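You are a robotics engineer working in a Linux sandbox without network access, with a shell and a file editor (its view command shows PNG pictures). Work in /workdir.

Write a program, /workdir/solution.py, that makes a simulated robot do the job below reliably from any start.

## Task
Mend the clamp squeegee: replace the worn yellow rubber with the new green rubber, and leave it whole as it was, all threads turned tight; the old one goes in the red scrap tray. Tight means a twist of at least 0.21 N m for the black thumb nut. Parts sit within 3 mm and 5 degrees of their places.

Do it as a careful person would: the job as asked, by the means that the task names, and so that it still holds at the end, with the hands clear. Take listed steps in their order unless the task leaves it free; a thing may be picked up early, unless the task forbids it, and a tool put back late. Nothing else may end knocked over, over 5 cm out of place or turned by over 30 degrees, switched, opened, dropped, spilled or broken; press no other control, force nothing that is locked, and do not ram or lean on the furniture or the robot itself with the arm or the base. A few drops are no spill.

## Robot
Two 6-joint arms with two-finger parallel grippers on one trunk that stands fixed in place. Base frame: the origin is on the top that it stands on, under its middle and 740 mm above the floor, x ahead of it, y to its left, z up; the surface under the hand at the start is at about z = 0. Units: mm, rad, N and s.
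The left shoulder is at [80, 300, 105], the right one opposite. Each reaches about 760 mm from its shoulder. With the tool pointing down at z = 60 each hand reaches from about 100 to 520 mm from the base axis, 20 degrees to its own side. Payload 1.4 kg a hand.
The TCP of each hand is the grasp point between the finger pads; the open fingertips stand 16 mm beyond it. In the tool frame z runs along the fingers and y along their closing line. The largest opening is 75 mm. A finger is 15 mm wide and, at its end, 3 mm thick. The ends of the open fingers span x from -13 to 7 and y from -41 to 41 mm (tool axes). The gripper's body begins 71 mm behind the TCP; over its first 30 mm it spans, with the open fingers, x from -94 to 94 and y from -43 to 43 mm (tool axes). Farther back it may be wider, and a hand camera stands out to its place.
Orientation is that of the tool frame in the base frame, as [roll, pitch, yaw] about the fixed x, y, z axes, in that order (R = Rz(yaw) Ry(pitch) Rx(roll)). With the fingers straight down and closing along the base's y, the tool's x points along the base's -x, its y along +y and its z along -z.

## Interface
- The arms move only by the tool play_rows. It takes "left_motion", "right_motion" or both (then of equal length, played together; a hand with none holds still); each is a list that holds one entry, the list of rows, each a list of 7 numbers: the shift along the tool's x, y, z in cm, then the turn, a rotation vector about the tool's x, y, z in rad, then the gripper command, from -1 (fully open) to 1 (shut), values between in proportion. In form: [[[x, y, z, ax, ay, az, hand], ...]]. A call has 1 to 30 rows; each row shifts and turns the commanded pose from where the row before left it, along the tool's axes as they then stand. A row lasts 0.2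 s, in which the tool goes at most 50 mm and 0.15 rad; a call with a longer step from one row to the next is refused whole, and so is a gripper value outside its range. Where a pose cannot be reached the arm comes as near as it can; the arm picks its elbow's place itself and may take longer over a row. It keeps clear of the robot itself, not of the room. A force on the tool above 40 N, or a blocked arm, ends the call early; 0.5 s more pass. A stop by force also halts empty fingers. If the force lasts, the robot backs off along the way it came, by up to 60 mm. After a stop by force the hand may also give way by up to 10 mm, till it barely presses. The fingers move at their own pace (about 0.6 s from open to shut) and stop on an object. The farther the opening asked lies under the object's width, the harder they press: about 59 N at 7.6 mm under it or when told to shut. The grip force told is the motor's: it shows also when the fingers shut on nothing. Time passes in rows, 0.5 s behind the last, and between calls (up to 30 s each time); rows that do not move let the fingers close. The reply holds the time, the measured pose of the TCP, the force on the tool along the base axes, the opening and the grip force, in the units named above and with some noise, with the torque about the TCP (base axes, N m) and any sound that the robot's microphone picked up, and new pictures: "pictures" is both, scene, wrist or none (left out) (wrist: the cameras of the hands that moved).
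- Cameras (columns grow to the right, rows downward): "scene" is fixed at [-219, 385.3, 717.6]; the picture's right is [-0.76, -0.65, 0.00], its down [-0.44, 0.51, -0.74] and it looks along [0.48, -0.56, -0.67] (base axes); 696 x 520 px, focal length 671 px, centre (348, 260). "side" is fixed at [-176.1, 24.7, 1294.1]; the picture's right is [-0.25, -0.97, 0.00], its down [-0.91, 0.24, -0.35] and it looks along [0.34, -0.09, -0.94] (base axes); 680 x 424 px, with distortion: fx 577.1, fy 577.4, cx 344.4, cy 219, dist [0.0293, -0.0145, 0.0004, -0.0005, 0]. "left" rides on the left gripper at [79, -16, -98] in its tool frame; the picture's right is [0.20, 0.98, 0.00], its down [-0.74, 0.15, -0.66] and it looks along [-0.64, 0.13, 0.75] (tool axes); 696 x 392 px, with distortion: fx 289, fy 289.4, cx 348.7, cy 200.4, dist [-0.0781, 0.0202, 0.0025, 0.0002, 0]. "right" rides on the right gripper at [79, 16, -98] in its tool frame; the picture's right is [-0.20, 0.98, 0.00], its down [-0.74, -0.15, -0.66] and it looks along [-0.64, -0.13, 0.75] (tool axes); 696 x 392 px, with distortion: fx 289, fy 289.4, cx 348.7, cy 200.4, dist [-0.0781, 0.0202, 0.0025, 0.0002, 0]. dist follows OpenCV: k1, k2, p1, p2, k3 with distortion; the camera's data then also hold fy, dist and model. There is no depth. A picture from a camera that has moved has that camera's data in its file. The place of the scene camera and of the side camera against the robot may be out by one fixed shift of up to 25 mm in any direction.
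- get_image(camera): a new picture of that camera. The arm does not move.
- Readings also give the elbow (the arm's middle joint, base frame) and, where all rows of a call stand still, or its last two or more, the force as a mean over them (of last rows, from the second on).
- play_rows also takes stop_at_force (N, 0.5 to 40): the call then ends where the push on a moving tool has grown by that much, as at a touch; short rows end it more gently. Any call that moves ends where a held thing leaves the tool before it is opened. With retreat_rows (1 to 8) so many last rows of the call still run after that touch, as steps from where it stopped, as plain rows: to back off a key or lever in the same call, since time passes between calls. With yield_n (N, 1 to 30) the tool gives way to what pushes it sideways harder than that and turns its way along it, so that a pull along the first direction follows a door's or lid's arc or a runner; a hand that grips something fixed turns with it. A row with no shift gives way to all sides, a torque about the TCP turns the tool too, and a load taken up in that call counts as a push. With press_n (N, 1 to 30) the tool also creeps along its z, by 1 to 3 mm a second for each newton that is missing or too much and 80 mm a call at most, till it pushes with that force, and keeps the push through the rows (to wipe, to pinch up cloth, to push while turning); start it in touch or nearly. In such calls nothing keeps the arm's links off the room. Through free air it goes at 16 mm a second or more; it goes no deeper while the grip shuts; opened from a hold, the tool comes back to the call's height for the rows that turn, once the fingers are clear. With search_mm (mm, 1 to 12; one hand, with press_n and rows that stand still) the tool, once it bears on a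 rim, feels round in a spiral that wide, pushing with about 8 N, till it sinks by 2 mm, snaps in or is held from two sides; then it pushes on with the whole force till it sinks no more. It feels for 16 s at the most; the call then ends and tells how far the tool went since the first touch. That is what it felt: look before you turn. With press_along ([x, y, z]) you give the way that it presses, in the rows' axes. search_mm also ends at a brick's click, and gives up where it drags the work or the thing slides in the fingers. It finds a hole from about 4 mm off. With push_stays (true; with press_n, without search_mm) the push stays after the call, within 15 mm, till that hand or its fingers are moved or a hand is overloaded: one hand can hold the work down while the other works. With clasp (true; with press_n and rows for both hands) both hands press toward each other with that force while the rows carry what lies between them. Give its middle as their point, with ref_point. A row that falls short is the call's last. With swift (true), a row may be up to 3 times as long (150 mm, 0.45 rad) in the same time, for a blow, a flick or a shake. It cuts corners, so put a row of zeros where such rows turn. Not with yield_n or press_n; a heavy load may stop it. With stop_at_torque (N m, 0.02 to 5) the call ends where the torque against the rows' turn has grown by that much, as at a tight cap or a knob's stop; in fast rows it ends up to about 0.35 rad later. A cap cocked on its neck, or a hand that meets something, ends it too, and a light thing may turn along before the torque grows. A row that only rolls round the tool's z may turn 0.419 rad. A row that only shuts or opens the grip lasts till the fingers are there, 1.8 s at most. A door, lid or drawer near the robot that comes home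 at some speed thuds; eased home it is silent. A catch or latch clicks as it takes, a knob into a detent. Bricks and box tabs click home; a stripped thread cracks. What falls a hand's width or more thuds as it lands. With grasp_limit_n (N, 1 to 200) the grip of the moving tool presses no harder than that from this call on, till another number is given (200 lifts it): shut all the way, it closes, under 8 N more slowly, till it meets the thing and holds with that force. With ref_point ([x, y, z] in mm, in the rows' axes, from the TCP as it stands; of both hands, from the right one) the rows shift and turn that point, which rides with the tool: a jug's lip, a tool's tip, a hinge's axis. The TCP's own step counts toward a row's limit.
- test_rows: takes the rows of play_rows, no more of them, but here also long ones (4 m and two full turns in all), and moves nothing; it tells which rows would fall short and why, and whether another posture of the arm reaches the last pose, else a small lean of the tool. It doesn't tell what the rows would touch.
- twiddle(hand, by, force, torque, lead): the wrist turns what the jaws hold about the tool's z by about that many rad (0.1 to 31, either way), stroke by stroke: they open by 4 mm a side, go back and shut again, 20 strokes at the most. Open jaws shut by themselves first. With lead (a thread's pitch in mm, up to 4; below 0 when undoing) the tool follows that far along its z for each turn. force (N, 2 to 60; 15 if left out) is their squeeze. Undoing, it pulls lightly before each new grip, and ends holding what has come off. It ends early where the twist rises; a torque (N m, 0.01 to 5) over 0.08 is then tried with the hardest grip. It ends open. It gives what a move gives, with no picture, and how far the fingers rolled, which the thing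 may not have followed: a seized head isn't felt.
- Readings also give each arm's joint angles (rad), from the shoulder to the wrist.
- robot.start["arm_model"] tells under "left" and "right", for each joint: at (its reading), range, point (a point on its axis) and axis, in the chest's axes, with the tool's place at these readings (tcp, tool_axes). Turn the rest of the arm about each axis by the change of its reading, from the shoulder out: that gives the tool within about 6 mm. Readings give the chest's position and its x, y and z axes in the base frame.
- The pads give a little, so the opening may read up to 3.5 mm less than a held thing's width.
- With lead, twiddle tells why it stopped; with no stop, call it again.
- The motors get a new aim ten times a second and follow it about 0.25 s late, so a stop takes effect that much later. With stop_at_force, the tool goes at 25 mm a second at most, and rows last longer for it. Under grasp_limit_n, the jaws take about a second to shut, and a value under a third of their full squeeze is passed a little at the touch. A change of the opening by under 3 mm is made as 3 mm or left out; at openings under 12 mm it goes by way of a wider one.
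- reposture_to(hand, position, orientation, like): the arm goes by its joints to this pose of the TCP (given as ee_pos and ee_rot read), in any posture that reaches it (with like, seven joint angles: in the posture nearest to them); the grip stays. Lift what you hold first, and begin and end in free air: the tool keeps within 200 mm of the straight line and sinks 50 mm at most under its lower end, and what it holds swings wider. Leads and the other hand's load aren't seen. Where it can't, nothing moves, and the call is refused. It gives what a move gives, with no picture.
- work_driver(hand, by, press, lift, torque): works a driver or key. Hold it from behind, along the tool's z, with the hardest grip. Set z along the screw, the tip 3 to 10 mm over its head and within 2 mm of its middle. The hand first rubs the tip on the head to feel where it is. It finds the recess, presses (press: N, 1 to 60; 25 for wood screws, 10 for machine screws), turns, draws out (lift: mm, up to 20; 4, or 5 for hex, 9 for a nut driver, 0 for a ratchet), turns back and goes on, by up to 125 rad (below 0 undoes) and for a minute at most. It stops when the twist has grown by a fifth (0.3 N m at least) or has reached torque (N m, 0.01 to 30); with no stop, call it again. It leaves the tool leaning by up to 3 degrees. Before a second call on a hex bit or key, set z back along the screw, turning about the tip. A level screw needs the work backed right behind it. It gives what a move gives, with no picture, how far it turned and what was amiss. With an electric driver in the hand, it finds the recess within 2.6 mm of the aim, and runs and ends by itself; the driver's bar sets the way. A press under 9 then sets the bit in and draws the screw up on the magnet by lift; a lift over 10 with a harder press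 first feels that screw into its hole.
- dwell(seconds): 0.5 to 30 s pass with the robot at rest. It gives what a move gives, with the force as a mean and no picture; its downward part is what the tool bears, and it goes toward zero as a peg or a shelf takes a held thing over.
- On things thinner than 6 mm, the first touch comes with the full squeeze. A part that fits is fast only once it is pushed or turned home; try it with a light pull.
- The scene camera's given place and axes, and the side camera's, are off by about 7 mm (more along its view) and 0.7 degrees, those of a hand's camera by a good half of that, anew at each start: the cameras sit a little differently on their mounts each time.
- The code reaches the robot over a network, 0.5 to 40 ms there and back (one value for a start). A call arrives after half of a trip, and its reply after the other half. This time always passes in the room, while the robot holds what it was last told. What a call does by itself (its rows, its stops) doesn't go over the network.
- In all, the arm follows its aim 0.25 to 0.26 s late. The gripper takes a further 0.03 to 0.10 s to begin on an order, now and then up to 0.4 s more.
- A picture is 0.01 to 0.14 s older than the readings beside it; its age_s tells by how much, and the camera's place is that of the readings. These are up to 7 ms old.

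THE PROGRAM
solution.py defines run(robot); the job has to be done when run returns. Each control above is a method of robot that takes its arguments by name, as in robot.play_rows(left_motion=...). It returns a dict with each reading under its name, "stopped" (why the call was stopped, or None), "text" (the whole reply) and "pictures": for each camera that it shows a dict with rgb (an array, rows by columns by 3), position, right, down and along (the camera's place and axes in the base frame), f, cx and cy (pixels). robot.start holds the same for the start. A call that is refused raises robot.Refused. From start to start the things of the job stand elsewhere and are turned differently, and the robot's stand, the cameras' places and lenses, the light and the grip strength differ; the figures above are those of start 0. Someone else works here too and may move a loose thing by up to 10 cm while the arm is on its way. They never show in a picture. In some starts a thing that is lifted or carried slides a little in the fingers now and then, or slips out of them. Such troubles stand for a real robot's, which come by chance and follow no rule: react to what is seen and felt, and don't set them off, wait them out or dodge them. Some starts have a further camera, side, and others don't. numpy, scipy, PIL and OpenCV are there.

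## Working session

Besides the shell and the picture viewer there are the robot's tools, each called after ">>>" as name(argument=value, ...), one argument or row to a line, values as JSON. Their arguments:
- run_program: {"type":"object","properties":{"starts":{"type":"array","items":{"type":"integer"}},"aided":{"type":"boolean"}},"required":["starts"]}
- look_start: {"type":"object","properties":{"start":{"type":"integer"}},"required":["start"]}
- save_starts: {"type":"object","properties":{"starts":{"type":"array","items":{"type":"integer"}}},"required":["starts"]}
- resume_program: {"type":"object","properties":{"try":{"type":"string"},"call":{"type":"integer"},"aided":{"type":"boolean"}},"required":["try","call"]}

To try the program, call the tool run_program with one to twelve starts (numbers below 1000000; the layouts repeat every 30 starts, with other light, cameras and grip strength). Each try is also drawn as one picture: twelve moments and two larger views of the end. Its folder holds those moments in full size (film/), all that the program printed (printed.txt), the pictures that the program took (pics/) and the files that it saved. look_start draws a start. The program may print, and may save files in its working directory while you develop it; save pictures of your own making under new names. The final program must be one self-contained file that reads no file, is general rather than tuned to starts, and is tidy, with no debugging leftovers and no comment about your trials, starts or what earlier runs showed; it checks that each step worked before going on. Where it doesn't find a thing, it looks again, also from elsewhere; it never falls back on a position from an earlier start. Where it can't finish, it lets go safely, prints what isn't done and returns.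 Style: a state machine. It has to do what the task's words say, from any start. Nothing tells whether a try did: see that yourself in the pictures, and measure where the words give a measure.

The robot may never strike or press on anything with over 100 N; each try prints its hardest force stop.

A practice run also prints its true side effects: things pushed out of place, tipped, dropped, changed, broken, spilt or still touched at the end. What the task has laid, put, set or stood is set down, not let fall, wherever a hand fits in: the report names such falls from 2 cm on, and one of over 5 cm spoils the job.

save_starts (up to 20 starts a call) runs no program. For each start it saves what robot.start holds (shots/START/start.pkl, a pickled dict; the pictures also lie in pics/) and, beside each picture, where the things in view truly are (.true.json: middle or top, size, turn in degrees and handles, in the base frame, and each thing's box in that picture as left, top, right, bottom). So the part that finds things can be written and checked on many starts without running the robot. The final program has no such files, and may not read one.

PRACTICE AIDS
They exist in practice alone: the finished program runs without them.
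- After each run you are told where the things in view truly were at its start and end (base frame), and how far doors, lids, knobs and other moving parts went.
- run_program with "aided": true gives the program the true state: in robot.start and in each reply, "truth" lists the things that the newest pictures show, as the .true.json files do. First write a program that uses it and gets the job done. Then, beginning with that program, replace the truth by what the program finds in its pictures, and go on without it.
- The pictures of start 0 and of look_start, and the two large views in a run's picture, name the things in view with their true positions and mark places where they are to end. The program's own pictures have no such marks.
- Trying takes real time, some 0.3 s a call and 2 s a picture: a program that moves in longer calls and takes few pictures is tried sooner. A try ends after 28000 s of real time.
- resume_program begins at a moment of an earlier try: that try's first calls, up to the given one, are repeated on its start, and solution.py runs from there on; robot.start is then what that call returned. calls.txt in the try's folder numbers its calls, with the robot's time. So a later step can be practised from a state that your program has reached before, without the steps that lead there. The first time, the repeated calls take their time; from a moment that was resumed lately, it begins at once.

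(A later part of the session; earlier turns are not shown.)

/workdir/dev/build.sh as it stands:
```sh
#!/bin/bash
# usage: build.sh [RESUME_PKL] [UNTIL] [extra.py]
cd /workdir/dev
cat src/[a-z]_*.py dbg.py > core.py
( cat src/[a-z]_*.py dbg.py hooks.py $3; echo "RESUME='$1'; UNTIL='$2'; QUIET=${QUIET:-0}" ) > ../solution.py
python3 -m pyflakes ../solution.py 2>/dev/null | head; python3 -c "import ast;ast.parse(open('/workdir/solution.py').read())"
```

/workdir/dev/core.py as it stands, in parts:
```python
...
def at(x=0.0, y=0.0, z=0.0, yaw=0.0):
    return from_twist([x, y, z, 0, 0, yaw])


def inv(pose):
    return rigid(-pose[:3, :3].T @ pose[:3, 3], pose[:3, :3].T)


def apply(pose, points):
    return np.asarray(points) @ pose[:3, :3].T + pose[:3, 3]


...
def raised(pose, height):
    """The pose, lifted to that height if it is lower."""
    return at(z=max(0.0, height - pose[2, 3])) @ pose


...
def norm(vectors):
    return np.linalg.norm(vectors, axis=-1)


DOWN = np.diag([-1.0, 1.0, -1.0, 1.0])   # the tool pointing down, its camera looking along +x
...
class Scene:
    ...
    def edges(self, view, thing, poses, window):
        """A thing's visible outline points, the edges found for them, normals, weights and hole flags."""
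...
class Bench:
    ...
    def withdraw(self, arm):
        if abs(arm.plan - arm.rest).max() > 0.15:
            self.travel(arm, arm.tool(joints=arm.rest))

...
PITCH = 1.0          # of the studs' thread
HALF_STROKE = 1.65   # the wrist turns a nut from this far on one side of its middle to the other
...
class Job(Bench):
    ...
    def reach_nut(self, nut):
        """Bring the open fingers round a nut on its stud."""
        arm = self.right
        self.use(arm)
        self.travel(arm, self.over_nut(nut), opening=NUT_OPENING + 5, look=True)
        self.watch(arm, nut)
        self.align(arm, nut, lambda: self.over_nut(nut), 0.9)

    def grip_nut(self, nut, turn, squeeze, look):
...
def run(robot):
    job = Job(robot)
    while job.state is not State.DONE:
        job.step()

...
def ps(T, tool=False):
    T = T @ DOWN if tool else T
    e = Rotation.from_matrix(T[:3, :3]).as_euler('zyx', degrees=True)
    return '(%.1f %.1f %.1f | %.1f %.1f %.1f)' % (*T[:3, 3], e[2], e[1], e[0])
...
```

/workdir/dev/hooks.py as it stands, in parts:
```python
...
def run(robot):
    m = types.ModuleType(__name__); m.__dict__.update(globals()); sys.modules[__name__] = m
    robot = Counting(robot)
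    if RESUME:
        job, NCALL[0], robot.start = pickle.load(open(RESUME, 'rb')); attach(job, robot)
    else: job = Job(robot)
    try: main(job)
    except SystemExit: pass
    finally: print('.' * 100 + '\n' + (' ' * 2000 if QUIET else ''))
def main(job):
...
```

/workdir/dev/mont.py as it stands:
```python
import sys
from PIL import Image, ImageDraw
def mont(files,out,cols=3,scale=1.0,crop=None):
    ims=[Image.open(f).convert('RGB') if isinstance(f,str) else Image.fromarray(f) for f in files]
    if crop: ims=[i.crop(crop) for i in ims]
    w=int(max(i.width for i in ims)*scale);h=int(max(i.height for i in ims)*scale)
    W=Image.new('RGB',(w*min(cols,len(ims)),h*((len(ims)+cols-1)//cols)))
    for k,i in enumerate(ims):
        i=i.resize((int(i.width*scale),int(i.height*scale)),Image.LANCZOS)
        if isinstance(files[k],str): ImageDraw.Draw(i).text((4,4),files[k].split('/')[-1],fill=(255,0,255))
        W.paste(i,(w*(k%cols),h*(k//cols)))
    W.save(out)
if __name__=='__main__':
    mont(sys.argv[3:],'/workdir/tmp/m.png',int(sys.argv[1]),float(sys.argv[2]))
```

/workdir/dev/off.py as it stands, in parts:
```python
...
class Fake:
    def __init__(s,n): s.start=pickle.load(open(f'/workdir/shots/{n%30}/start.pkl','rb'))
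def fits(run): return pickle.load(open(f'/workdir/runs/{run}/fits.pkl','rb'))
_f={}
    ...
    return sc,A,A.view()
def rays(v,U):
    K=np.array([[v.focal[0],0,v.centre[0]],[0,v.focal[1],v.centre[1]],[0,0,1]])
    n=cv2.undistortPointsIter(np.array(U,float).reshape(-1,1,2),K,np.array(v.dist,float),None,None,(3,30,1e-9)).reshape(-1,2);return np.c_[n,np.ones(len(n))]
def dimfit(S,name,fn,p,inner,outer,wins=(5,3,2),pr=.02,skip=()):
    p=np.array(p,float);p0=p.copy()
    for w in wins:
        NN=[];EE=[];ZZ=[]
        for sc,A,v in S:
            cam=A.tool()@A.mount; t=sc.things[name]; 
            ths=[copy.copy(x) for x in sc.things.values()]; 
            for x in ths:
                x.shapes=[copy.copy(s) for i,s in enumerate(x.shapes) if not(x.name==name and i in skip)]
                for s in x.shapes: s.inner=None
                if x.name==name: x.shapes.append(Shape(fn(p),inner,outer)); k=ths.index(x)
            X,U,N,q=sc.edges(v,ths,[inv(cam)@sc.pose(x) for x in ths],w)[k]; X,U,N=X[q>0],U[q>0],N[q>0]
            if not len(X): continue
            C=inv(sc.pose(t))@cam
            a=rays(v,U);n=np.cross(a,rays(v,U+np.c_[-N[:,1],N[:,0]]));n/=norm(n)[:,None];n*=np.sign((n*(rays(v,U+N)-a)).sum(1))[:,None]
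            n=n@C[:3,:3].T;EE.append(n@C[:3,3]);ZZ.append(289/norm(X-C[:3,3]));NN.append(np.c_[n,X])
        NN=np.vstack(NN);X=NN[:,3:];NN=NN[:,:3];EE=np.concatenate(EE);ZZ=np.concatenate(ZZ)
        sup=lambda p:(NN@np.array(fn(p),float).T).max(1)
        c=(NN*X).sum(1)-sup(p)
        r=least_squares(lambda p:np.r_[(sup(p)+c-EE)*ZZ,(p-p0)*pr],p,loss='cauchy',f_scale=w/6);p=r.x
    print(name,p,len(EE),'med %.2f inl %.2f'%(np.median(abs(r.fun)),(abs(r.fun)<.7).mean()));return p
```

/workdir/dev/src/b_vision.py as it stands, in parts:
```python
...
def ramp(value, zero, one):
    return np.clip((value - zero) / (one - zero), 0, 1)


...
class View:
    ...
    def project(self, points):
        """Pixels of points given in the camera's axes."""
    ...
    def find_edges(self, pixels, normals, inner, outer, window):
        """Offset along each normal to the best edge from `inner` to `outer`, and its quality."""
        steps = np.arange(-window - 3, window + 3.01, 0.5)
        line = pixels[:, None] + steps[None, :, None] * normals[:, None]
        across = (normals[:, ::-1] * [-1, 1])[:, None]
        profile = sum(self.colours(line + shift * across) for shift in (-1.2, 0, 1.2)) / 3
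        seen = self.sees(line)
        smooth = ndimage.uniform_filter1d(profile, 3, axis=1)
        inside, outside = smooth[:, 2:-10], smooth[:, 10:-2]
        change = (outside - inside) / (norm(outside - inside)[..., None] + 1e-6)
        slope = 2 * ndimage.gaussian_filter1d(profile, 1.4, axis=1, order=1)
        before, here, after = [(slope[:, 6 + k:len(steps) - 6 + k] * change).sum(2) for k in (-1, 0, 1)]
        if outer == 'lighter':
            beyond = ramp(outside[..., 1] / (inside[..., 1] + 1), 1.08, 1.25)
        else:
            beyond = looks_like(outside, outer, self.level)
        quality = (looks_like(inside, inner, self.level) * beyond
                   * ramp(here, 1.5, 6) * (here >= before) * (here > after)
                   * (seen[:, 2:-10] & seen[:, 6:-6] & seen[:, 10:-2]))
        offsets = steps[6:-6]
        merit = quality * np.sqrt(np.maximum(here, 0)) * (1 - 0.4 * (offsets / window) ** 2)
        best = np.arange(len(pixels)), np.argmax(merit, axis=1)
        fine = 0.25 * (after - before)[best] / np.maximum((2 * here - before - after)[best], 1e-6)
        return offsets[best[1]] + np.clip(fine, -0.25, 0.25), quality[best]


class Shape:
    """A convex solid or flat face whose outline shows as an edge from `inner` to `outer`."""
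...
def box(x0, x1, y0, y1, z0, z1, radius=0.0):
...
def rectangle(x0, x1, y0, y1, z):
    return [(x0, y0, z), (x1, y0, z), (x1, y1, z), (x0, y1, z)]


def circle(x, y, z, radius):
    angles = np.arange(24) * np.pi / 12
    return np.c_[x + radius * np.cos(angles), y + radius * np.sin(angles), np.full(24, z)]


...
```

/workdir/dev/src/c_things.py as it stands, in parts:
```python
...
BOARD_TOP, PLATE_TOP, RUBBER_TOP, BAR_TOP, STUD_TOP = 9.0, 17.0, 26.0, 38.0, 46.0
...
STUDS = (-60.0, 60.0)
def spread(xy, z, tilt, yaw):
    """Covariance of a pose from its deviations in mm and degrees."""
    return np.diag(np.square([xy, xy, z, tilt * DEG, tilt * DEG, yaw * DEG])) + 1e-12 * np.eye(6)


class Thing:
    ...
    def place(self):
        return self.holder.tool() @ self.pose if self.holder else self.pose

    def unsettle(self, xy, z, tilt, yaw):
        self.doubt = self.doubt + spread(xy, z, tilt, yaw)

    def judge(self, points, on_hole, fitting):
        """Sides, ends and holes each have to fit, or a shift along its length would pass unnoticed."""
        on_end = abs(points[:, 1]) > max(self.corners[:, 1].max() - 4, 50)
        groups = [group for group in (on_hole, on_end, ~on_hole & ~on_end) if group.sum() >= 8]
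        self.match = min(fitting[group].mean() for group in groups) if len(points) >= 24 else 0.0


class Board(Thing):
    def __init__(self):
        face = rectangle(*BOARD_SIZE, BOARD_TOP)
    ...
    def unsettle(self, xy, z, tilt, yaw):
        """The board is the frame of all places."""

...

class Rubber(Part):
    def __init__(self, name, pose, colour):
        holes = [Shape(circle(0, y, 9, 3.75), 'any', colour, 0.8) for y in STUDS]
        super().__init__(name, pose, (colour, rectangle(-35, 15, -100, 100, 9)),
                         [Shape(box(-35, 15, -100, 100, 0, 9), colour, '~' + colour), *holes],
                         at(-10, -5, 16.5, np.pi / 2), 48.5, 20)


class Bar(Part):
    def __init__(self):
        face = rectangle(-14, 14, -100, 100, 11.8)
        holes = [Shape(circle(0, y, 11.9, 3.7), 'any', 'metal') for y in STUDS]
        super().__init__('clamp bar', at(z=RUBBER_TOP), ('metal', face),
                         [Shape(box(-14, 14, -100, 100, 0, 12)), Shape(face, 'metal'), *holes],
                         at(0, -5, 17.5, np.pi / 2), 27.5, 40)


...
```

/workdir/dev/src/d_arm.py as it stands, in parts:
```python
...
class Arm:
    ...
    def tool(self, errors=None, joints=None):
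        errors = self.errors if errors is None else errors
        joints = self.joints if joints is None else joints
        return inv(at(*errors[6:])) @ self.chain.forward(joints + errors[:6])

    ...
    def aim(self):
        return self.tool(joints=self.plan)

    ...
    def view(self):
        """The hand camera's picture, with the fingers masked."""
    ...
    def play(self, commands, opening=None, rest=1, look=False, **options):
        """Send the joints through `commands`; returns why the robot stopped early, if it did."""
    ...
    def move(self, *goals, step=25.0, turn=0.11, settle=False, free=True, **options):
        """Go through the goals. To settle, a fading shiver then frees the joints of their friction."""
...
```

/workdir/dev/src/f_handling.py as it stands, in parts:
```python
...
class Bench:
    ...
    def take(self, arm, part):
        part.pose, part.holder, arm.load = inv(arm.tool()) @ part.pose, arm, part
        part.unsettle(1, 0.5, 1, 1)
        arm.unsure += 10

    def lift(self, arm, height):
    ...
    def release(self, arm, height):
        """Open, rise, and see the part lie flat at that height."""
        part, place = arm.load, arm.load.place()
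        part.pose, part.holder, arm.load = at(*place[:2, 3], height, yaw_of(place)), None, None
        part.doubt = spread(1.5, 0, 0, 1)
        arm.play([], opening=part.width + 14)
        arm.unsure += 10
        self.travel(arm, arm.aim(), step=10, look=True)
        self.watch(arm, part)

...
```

```bash
cd /workdir/dev; ls ../runs/010_start3/*.pkl; awk '/c291 /,/c302 /' ../runs/010_start3/printed.txt | cut -c1-220; cat > x1.py <<'E'
def main(job):
    arm=job.right
    for nut in job.nuts[::-1]:
        nut.grasp=at(-3.5,0,18)@DOWN
        job.reach_nut(nut)
        def turn(a,**k):
            g=at(z=a/2/np.pi)@arm.aim()@inv(nut.grasp)@at(yaw=a)@nut.grasp
            return g
        def arc(a,step):
            n=int(np.ceil(abs(a)/step-1e-6)); return [turn(a*k/n) for k in range(1,n+1)]
        for stroke in range(14):
            job.grip_nut(nut,HALF_STROKE,200,stroke%3==2)
            if nut.stud>0 and stroke>=9:
                done=False
                for k in range(22):
                    arm.move(*arc(-.15,.15),turn=.4,swift=True,free=False,rest=2)
                    if norm((arm.aim()-arm.tool())[:2,3])>5: done=True;break
                if done: break
            elif stroke>=7:
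                if arm.move(*arc(-3.3,.125),turn=.4,free=False,stop_at_torque=0.2): print(arm.reply['text']); break
            else: arm.move(*arc(-3.3,.3),turn=.4,swift=True,free=False,rest=2)
            nut.pose = raised(at(z=-PITCH * HALF_STROKE / np.pi) @ nut.pose, BAR_TOP); print('NUT',ps(nut.pose))
        job.grip_nut(nut,HALF_STROKE,200,True); print([(t['centre'],t['yaw']) for t in arm.reply.get('truth',[]) if 'nut' in t['name']])
        for k in range(20):
            arm.move(*arc(-.04,.15),free=False,rest=2)
            if norm((arm.aim()-arm.tool())[:2,3])>5: break
        arm.play([],opening=44,look=True); print([(t['centre'],t['yaw']) for t in arm.reply.get('truth',[]) if 'nut' in t['name']])
    job.withdraw(arm)
E
QUIET=1 ./build.sh $(ls /workdir/runs/010_start3/cp*TIGHTEN_LEFT*) "" x1.py
```

```text
../runs/010_start3/cp_000_SURVEY.pkl
../runs/010_start3/cp_003_UNDO_RIGHT_NUT.pkl
../runs/010_start3/cp_070_UNDO_LEFT_NUT.pkl
../runs/010_start3/cp_139_REMOVE_BAR.pkl
../runs/010_start3/cp_151_SCRAP_OLD.pkl
../runs/010_start3/cp_163_FIT_NEW.pkl
../runs/010_start3/cp_192_FIT_BAR.pkl
../runs/010_start3/cp_206_START_RIGHT_NUT.pkl
../runs/010_start3/cp_226_START_LEFT_NUT.pkl
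../runs/010_start3/cp_246_TIGHTEN_LEFT_NUT.pkl
664 c291 r tighten_nut/turn_nut (-0.6 58.1 56.9 | -0.0 0.2 -58.4) d (1.3 -0.8 -0.2 | -0.2 0.1 -0.2) F [ 1.1  1.5 -0.2] Mz 0.0 w 27.0 12.8  
665 c292 r tighten_nut/grip_nut (-1.0 57.8 56.8 | -0.1 0.2 -58.4) d (1.3 -1.3 -0.3 | -0.2 0.0 -0.2) F [ 0.2 -0.1 -0. ] Mz -0.01 w 39.1 0.1  
668 c293 r tighten_nut/grip_nut (-1.5 59.6 57.1 | 0.2 0.0 130.7) d (0.6 0.7 0.0 | -0.1 -0.1 -0.2) F [-0.1  0.1  0.5] Mz -0.03 w 39.1 0.0  
670 c294 r tighten_nut/grip_nut (-1.2 59.7 57.2 | 0.2 0.0 130.8) d (0.5 0.4 0.1 | -0.1 -0.1 -0.1) F [0.9 0.2 0.1] Mz 0.0 w 27.2 13.1  
673 c295 r tighten_nut/turn_nut (4.6 48.6 56.6 | -1.7 -1.1 -59.0) d (12.0 -1.4 0.0 | 0.0 -2.0 -0.8) F [ 1.9 -1.5  0.4] Mz 0.08 w 23.0 12.4  
674 c296 r tighten_nut/grip_nut (1.3 54.2 57.7 | -0.5 -0.4 -58.7) d (5.5 -1.3 1.2 | 0.1 -0.7 -0.5) F [ 0.1 -0.8  0. ] Mz 0.04 w 38.9 0.1  
677 c297 r tighten_nut/grip_nut (0.1 58.0 56.7 | -0.1 0.1 131.0) d (-1.6 0.6 -0.3 | 0.1 -0.0 0.2) F [1.5 0.6 0.1] Mz -0.06 w 38.9 0.1  
  #121 (0.4 57.5 56.4 | -0.2 0.1 130.9) B:0.96 H:0.74 new:0.98 bar:0.86 n1:0.35 
680 c298 r grip_nut/align (-0.4 59.2 56.8 | 0.1 -0.1 130.7) d (-0.3 -0.2 -0.1 | -0.1 0.0 -0.1) F [-0.2  1.3 -0.1] Mz 0.02 w 38.9 0.0  
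  #122 (-1.4 60.9 56.8 | 0.2 -0.1 131.1) B:0.97 H:0.69 new:0.98 bar:0.87 n1:0.32 
      try n1 (-0.7 59.6 37.9 | -0.0 0.0 -57.8) 0.36
683 c299 r grip_nut/align (-0.2 60.0 57.3 | 0.1 -0.0 131.0) d (-0.1 -0.6 0.4 | -0.1 -0.1 0.1) F [-0.6 -0.6  0.2] Mz 0.01 w 38.9 0.0  
  #123 (-0.1 59.7 57.4 | 0.1 -0.0 130.9) B:0.97 H:0.71 new:1.00 bar:0.86 n1:0.35 
684 c300 r tighten_nut/grip_nut (-0.5 59.2 57.2 | 0.0 0.1 130.9) d (-0.2 0.4 -0.0 | 0.1 -0.0 0.0) F [-0.3 -0.1 -0. ] Mz 0.06 w 26.7 12.7  
688 c301 r tighten_nut/turn_nut (19.1 67.5 57.8 | 2.7 -4.2 23.2) d (3.5 20.7 1.1 | 5.0 0.0 81.2) F [-0.4  0.1  0.4] Mz -0.04 w 0.0 39.3 STOP stopped in row 7 (right hand): the held thing left the tool; the commanded pose
688 c302 r tighten_nut/grip_nut (17.3 67.2 57.5 | 2.5 -4.0 23.3) d (-1.5 0.3 -0.2 | -0.0 0.3 0.6) F [ 0.7  0.5 -0.1] Mz -0.01 w 38.9 0.0  
```

>>> resume_program(
  try="010_start3",
  call=246,
  aided=true,
)

```text
start 3: the program crashed; ended at 661 s after 43 calls; force stops 0; side effects: none; picture: runs/011_start3/film.png
truly, at the start (base frame, mm): new green rubber middle [291.0, 215.0, 22.0], turned 5.0 degrees; clamp bar middle [342.0, -107.0, 32.0], turned -85.0 degrees; black thumb nut middle [336.0, -47.0, 46.0], turned -85.0 degrees; black thumb nut middle [348.0, -166.0, 46.0], turned -85.0 degrees; worn yellow rubber middle [332.0, -108.0, 21.0], turned -85.0 degrees; red scrap tray top [348.0, -377.0, 13.0], turned 5.0 degrees; red scrap tray middle [348.0, -377.0, 20.0], turned 5.0 degrees; squeegee handle middle [380.0, -103.0, 28.0], turned -85.0 degrees; squeegee board middle [322.0, -109.0, 9.0], turned -85.0 degrees; squeegee leaflet middle [604.0, -110.0, 133.0], turned -85.0 degrees
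truly, at the end (base frame, mm): new green rubber middle [332.0, -109.0, 22.0], turned -85.0 degrees; clamp bar middle [342.0, -107.0, 32.0], turned -84.0 degrees; black thumb nut middle [336.0, -48.0, 47.0], turned 115.0 degrees; black thumb nut middle [347.0, -167.0, 51.0], turned -165.0 degrees; worn yellow rubber middle [348.0, -379.0, 18.0], turned -175.0 degrees; red scrap tray top [348.0, -378.0, 13.0], turned 5.0 degrees; squeegee board middle [322.0, -109.0, 9.0], turned -85.0 degrees; squeegee handle middle [379.0, -104.0, 28.0], turned -85.0 degrees; squeegee leaflet middle [604.0, -110.0, 133.0], turned -85.0 degrees; red scrap tray middle [348.0, -378.0, 20.0], turned 5.0 degrees
                                                                                                                                                                                                                                                                                                                                                                                                                                                                                                                                                                                                                                                                                                                                                                                                                                                                                                                                                                                                                                                                                                                                                                                                                                                                                                                                                                                                                                                                                                                                                                                                                                                                       
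Traceback (most recent call last):
  File "solution.py", line 1194, in run
    try: main(job)
         ~~~~^^^^^
  File "solution.py", line 1210, in main
    job.grip_nut(nut,HALF_STROKE,200,stroke%3==2)
    ~~~~~~~~~~~~^^^^^^^^^^^^^^^^^^^^^^^^^^^^^^^^^
  File "solution.py", line 1004, in grip_nut
    self.align(arm, nut, lambda: self.over_nut(nut, turn), 0.9)
    ~~~~~~~~~~^^^^^^^^^^^^^^^^^^^^^^^^^^^^^^^^^^^^^^^^^^^^^^^^^
  File "solution.py", line 833, in align
    self.watch(arm, thing)
    ~~~~~~~~~~^^^^^^^^^^^^
  File "solution.py", line 823, in watch
    raise Setback(f'the {thing.name} is not where it was')
<run_path>.Setback: the left nut is not where it was
```

```bash
cd /workdir; tail -22 runs/011_start3/printed.txt | head -9 | cut -c1-170; grep ' r  (' runs/011_start3/printed.txt | cut -c1-150; python3 dev/mont.py 2 1 runs/010_start3/fit/122.jpg $(ls runs/011_start3/fit/*.jpg | tail -1) runs/010_start3/fit/069.jpg runs/010_start3/fit/096.jpg
```

```text
....................................................................................................
                                                                                                                                                                          
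Traceback (most recent call last):
  File "solution.py", line 1194, in run
    try: main(job)
592 c256 r  (-0.8 61.3 57.8 | 0.1 0.2 -57.8) d (1.3 -0.2 -2.9 | -0.1 0.2 0.5) F [ 0.2 -0.4 -0.4] Mz 0.04 w 26.5 51.0  
599 c260 r  (-0.8 61.0 58.1 | 0.2 0.6 -57.9) d (1.6 -0.3 -2.0 | -0.4 0.5 0.4) F [ 0.1 -0.1  0. ] Mz -0.02 w 26.2 51.1  
610 c265 r  (-1.8 60.6 57.4 | -0.2 0.3 -58.0) d (2.3 -0.8 -0.7 | -0.3 -0.0 0.0) F [1.3 0.2 0.6] Mz 0.02 w 26.9 51.0  
618 c269 r  (-2.8 61.3 57.7 | 0.3 0.3 -58.1) d (0.7 -0.9 -1.5 | -0.1 0.4 0.2) F [2.2 1.5 0.6] Mz 0.02 w 26.9 51.1  
625 c273 r  (-2.5 61.5 57.8 | 0.2 0.4 -58.3) d (0.7 -0.5 -0.9 | -0.2 0.4 -0.1) F [2.2 0.3 1. ] Mz 0.01 w 26.2 50.4  
636 c278 r  (-2.2 61.2 57.0 | -0.0 0.3 -58.1) d (0.8 0.2 -0.5 | -0.1 0.2 -0.1) F [0.9 0.3 0.4] Mz 0.02 w 26.5 50.5  
644 c282 r  (-1.9 60.7 57.0 | -0.4 -0.0 -58.7) d (1.8 -0.1 -0.7 | -0.2 -0.4 -0.5) F [2.3 0.7 0.7] Mz -0.01 w 26.9 50.4  
654 c286 r  (-2.2 60.7 57.8 | 0.0 -0.3 -58.3) d (1.6 -0.4 0.7 | 0.2 -0.1 -0.1) F [3.  2.  0.7] Mz 0.03 w 26.4 51.1  
```

View /workdir/tmp/m.png

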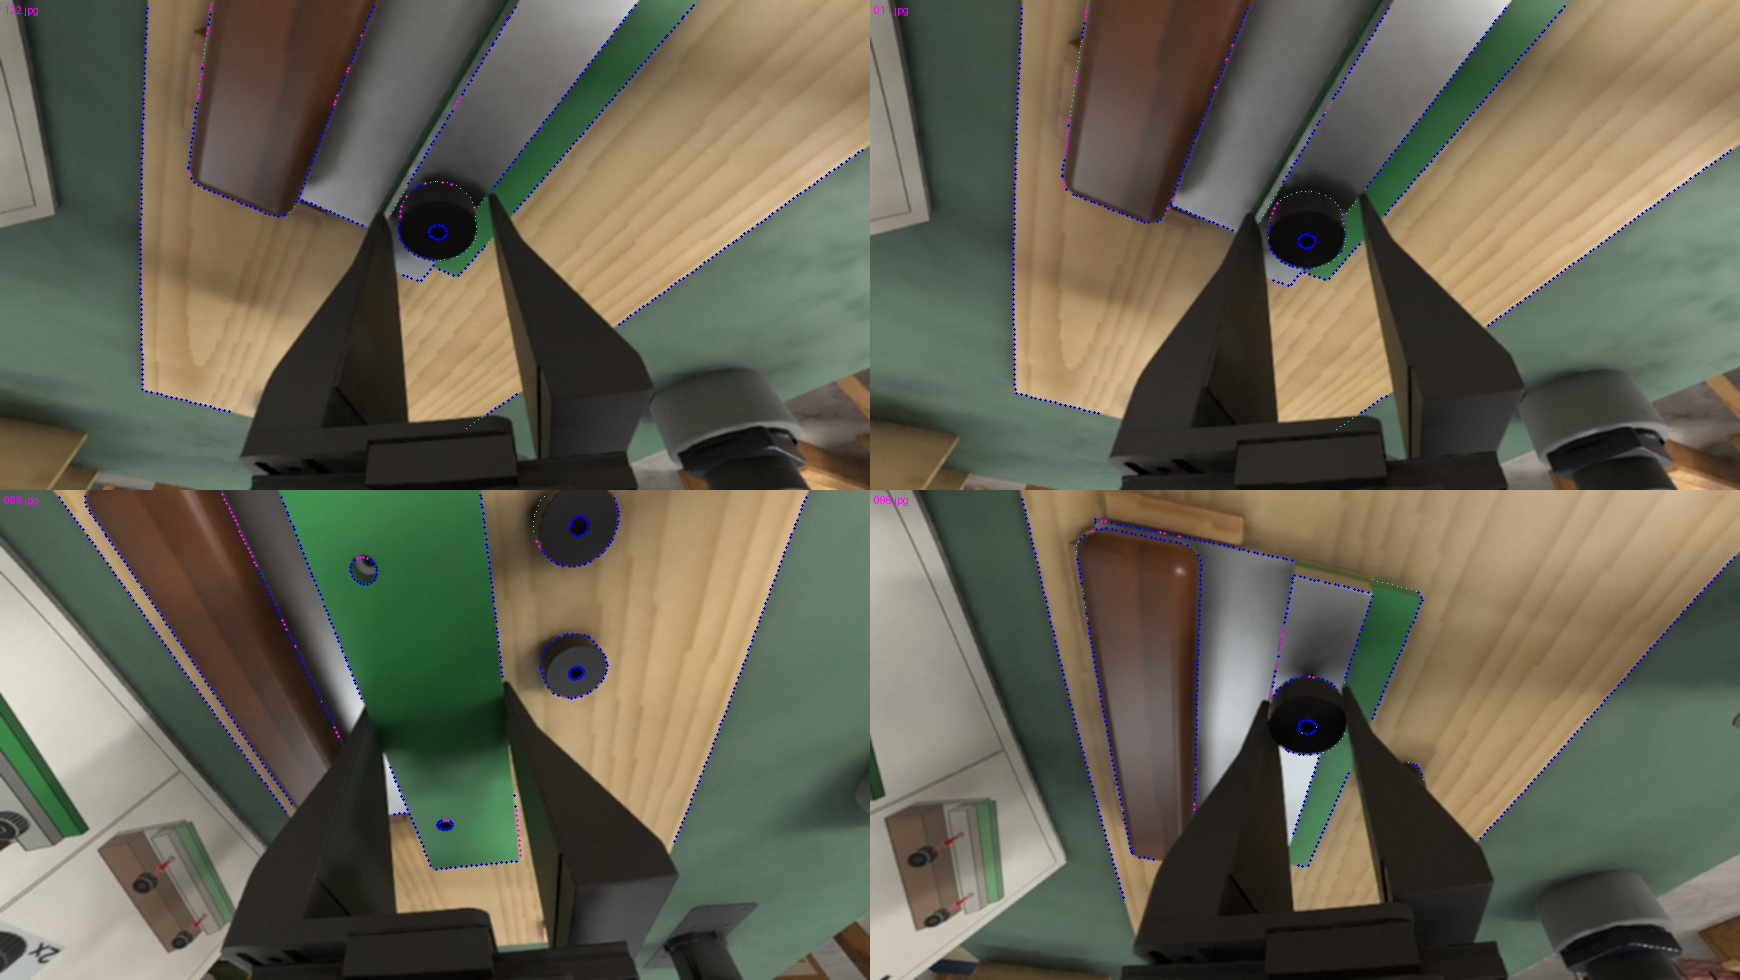

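```bash
cd /workdir/dev && python3 - <<'E'
s=open('off.py').read()
a=s.index("def fits("); b=s.index("def rays")
s=s[:a]+'''_f={}
def state(run,i):
    f=pickle.load(open(f'/workdir/runs/{run}/fit/{i:03d}.pkl','rb'))
    n=int(run.split('start')[1].split('_')[0])%30
    n=n if n<20 else 0
    if n not in _f: _f[n]=Fake(n)
    J=Job(_f[n]); A=getattr(J,f['side']); A.joints,A.errors,A.mount,A.width=f['joints'],f['errors'].copy(),f['mount'],f['width']; A.plan=A.joints
    A.reply=dict(pictures={f['side']:f['pic']}); A.doubt=np.diag((A.ERROR_DRIFT*2+1e-4)**2)
    for t in J.scene.things:
        P,held,m=f['things'][t.name]; t.pose=P
        if held: t.holder=A; A.load=t; t.pose=inv(A.tool())@P; t.doubt=spread(1,1,1,1)
    return J,A,A.view()
'''+s[b:s.index("def dimfit")]
open('off.py','w').write(s)
E
cat > t4.py <<'E'
from off import *
for a,b in((63,64),(54,55)):
  J0,A0,v0=state('010_start3',a)
  for i in (a,b):
    J,A,v=state('010_start3',i); cam=A.tool()@A.mount; t=J.new
    poses={x:inv(cam)@x.place() for x in J.scene.things}; poses[t]=inv(cam)@J0.new.pose
    X,U,N,w,h=J.scene.edges(v,t,poses,6); P=apply(poses[t],X); m=((U-v.project(P))*N).sum(1)
    ex=((v.project(apply(poses[t],X+[1,0,0]))-v.project(P))*N).sum(1); d=m/ex
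    for x in(-35,15): print(i,x,[round(float(np.median(d[k])),1) if (k:=(abs(X[:,0]-x)<.1)&(abs(X[:,1]-y)<5)&(w>0)).any() else None for y in range(-80,100,10)])
    print('holes',[(round(float(m[k].mean()),2)) for y in(-60,60) if (k:=h&(abs(X[:,1]-y)<9)&(w>0)).any()])
E
python3 t4.py
```

```text
63 -35 [None, -0.0, -0.0, 0.0, -0.0, 0.0, -0.0, -0.2, 0.0, 0.2, 0.0, -0.1, 0.0, -0.0, -0.0, 0.0, 0.1, 0.1]
63 15 [0.0, 0.0, 0.0, 0.0, 0.0, 0.0, 0.0, 0.0, -0.0, -0.0, -0.1, -0.0, -0.0, 0.0, 0.0, 0.1, -0.0, -0.1]
holes [0.18, -0.23]
64 -35 [None, 0.7, 0.7, 0.7, 0.6, 0.7, 0.7, None, None, None, None, None, None, 0.6, 0.6, 0.7, 0.7, 0.7]
64 15 [-0.6, -0.6, -0.6, -0.6, -0.6, -0.6, -0.7, None, None, None, -0.8, -0.7, -0.8, -0.9, -0.8, -0.8, -1.0, -0.9]
holes [0.06, -0.33]
54 -35 [-0.0, -0.1, 0.0, 0.1, -0.0, -0.1, 0.3, 0.0, 0.1, -0.0, 0.0, 0.0, -0.0, 0.0, 0.0, None, None, None]
54 15 [-0.1, -0.0, -0.1, 0.0, -0.0, -0.0, -0.0, -0.0, -0.0, -0.0, 0.0, -0.0, -0.0, -0.0, -0.0, -0.0, None, None]
holes [0.06, 0.55]
55 -35 [0.2, 0.2, None, None, None, None, None, None, None, 0.3, 0.4, 0.4, 0.4, 0.4, 0.4, None, None, None]
55 15 [-1.2, -1.2, -1.1, -1.1, -1.1, -1.1, None, None, None, -1.0, -1.0, -1.0, -0.9, -0.9, -0.9, -0.9, None, None]
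holes [-0.09, 0.34]
```

```bash
cd /workdir/dev && python3 - <<'E'
s=open('src/c_things.py').read()
a=s.index("class Rubber"); b=s.index("class Bar")
s=s[:a].rstrip()+'''

    def squash(self, opening):
        """Take the shape that it has between fingers this far apart."""


class Rubber(Part):
    def __init__(self, name, pose, colour):
        self.colour = colour
        self.squash(np.inf)
        super().__init__(name, pose, (colour, rectangle(-35, 15, -100, 100, 9)), self.shapes,
                         at(-10, -5, 16.5, np.pi / 2), 48.5, 20)

    def squash(self, opening):
        half = np.clip(opening + 0.15, 46, 50) / 2
        self.shapes = [Shape(box(-10 - half, -10 + half, -100, 100, 0, 9), self.colour, '~' + self.colour),
                       *[Shape(circle(0, y, 9, 3.75), 'any', self.colour, 0.8) for y in STUDS]]


'''+s[b:]
s=s.rstrip()+'''

    def judge(self, points, on_hole, fitting):
        """Half of a nut's rim may melt into its shadow, but its hole always shows."""
        shown = on_hole.sum() >= 8 and len(points) >= 24
        self.match = min(fitting[on_hole].mean(), 0.15 + fitting[~on_hole].mean()) if shown and not on_hole.all() else 0.0


'''
open('src/c_things.py','w').write(s)
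s=open('src/f_handling.py').read()
s=s.replace("        part.unsettle(1, 0.5, 1, 1)\n","        part.unsettle(1, 0.5, 1, 1)\n        part.squash(arm.width)\n").replace("        part.doubt = spread(1.5, 0, 0, 1)\n","        part.doubt = spread(1.5, 0, 0, 1)\n        part.squash(np.inf)\n")
open('src/f_handling.py','w').write(s)
s=open('src/b_vision.py').read()
s=s.replace("* ramp(here, 1.5, 6) *","* ramp(here / ramp(inside.max(2), -60, 100), 1.5, 6) *")
open('src/b_vision.py','w').write(s)
E
QUIET=1 ./build.sh $(ls /workdir/runs/010_start3/cp*TIGHTEN_LEFT*) "" x1.py; sed -i "s/' ' \* 2000/'\\\\n' * 1500/" hooks.py
```

```text
(no output)
```

>>> resume_program(
  try="010_start3",
  call=246,
  aided=true,
)

```text
start 3: the program ran to its end; ended at 933 s after 203 calls; force stops 0; side effects: none; picture: runs/012_start3/film.png
truly, at the start (base frame, mm): new green rubber middle [291.0, 215.0, 22.0], turned 5.0 degrees; clamp bar middle [342.0, -107.0, 32.0], turned -85.0 degrees; black thumb nut middle [336.0, -47.0, 46.0], turned -85.0 degrees; black thumb nut middle [348.0, -166.0, 46.0], turned -85.0 degrees; worn yellow rubber middle [332.0, -108.0, 21.0], turned -85.0 degrees; red scrap tray top [348.0, -377.0, 13.0], turned 5.0 degrees; red scrap tray middle [348.0, -377.0, 20.0], turned 5.0 degrees; squeegee handle middle [380.0, -103.0, 28.0], turned -85.0 degrees; squeegee board middle [322.0, -109.0, 9.0], turned -85.0 degrees; squeegee leaflet middle [604.0, -110.0, 133.0], turned -85.0 degrees
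truly, at the end (base frame, mm): new green rubber middle [333.0, -108.0, 21.0], turned -85.0 degrees; clamp bar middle [342.0, -106.0, 32.0], turned -85.0 degrees; black thumb nut middle [337.0, -47.0, 46.0], turned -36.0 degrees; black thumb nut middle [347.0, -167.0, 46.0], turned -23.0 degrees; worn yellow rubber middle [348.0, -378.0, 18.0], turned -175.0 degrees; red scrap tray top [348.0, -377.0, 13.0], turned 5.0 degrees; red scrap tray middle [348.0, -377.0, 20.0], turned 5.0 degrees; squeegee handle middle [379.0, -104.0, 28.0], turned -85.0 degrees; squeegee board middle [322.0, -109.0, 9.0], turned -85.0 degrees; squeegee leaflet middle [604.0, -110.0, 133.0], turned -85.0 degrees
4 0.3 72.5) d (-1.4 -0.4 0.2 | 0.3 0.7 4.8) F [-0.1 -1.6 -0.2] Mz 0.61 w 26.4 51.4  
929 c448 r  (-2.2 -66.0 57.1 | -0.4 0.1 67.9) d (-2.4 -0.0 0.6 | 0.0 0.6 0.2) F [-0.8 -0.8 -0.3] Mz 0.0 w 44.4 0.1  
[([337.0, -47.0, 46.0], -36.0), ([347.0, -167.0, 46.0], -23.0)]
933 c449 r withdraw/travel (37.5 -195.1 119.4 | 0.2 0.9 -6.4) d (1.9 0.0 -0.3 | 0.1 -0.1 -0.2) F [0.6 0.1 1.1] Mz 0.06 w 44.4 0.1  
....................................................................................................
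```

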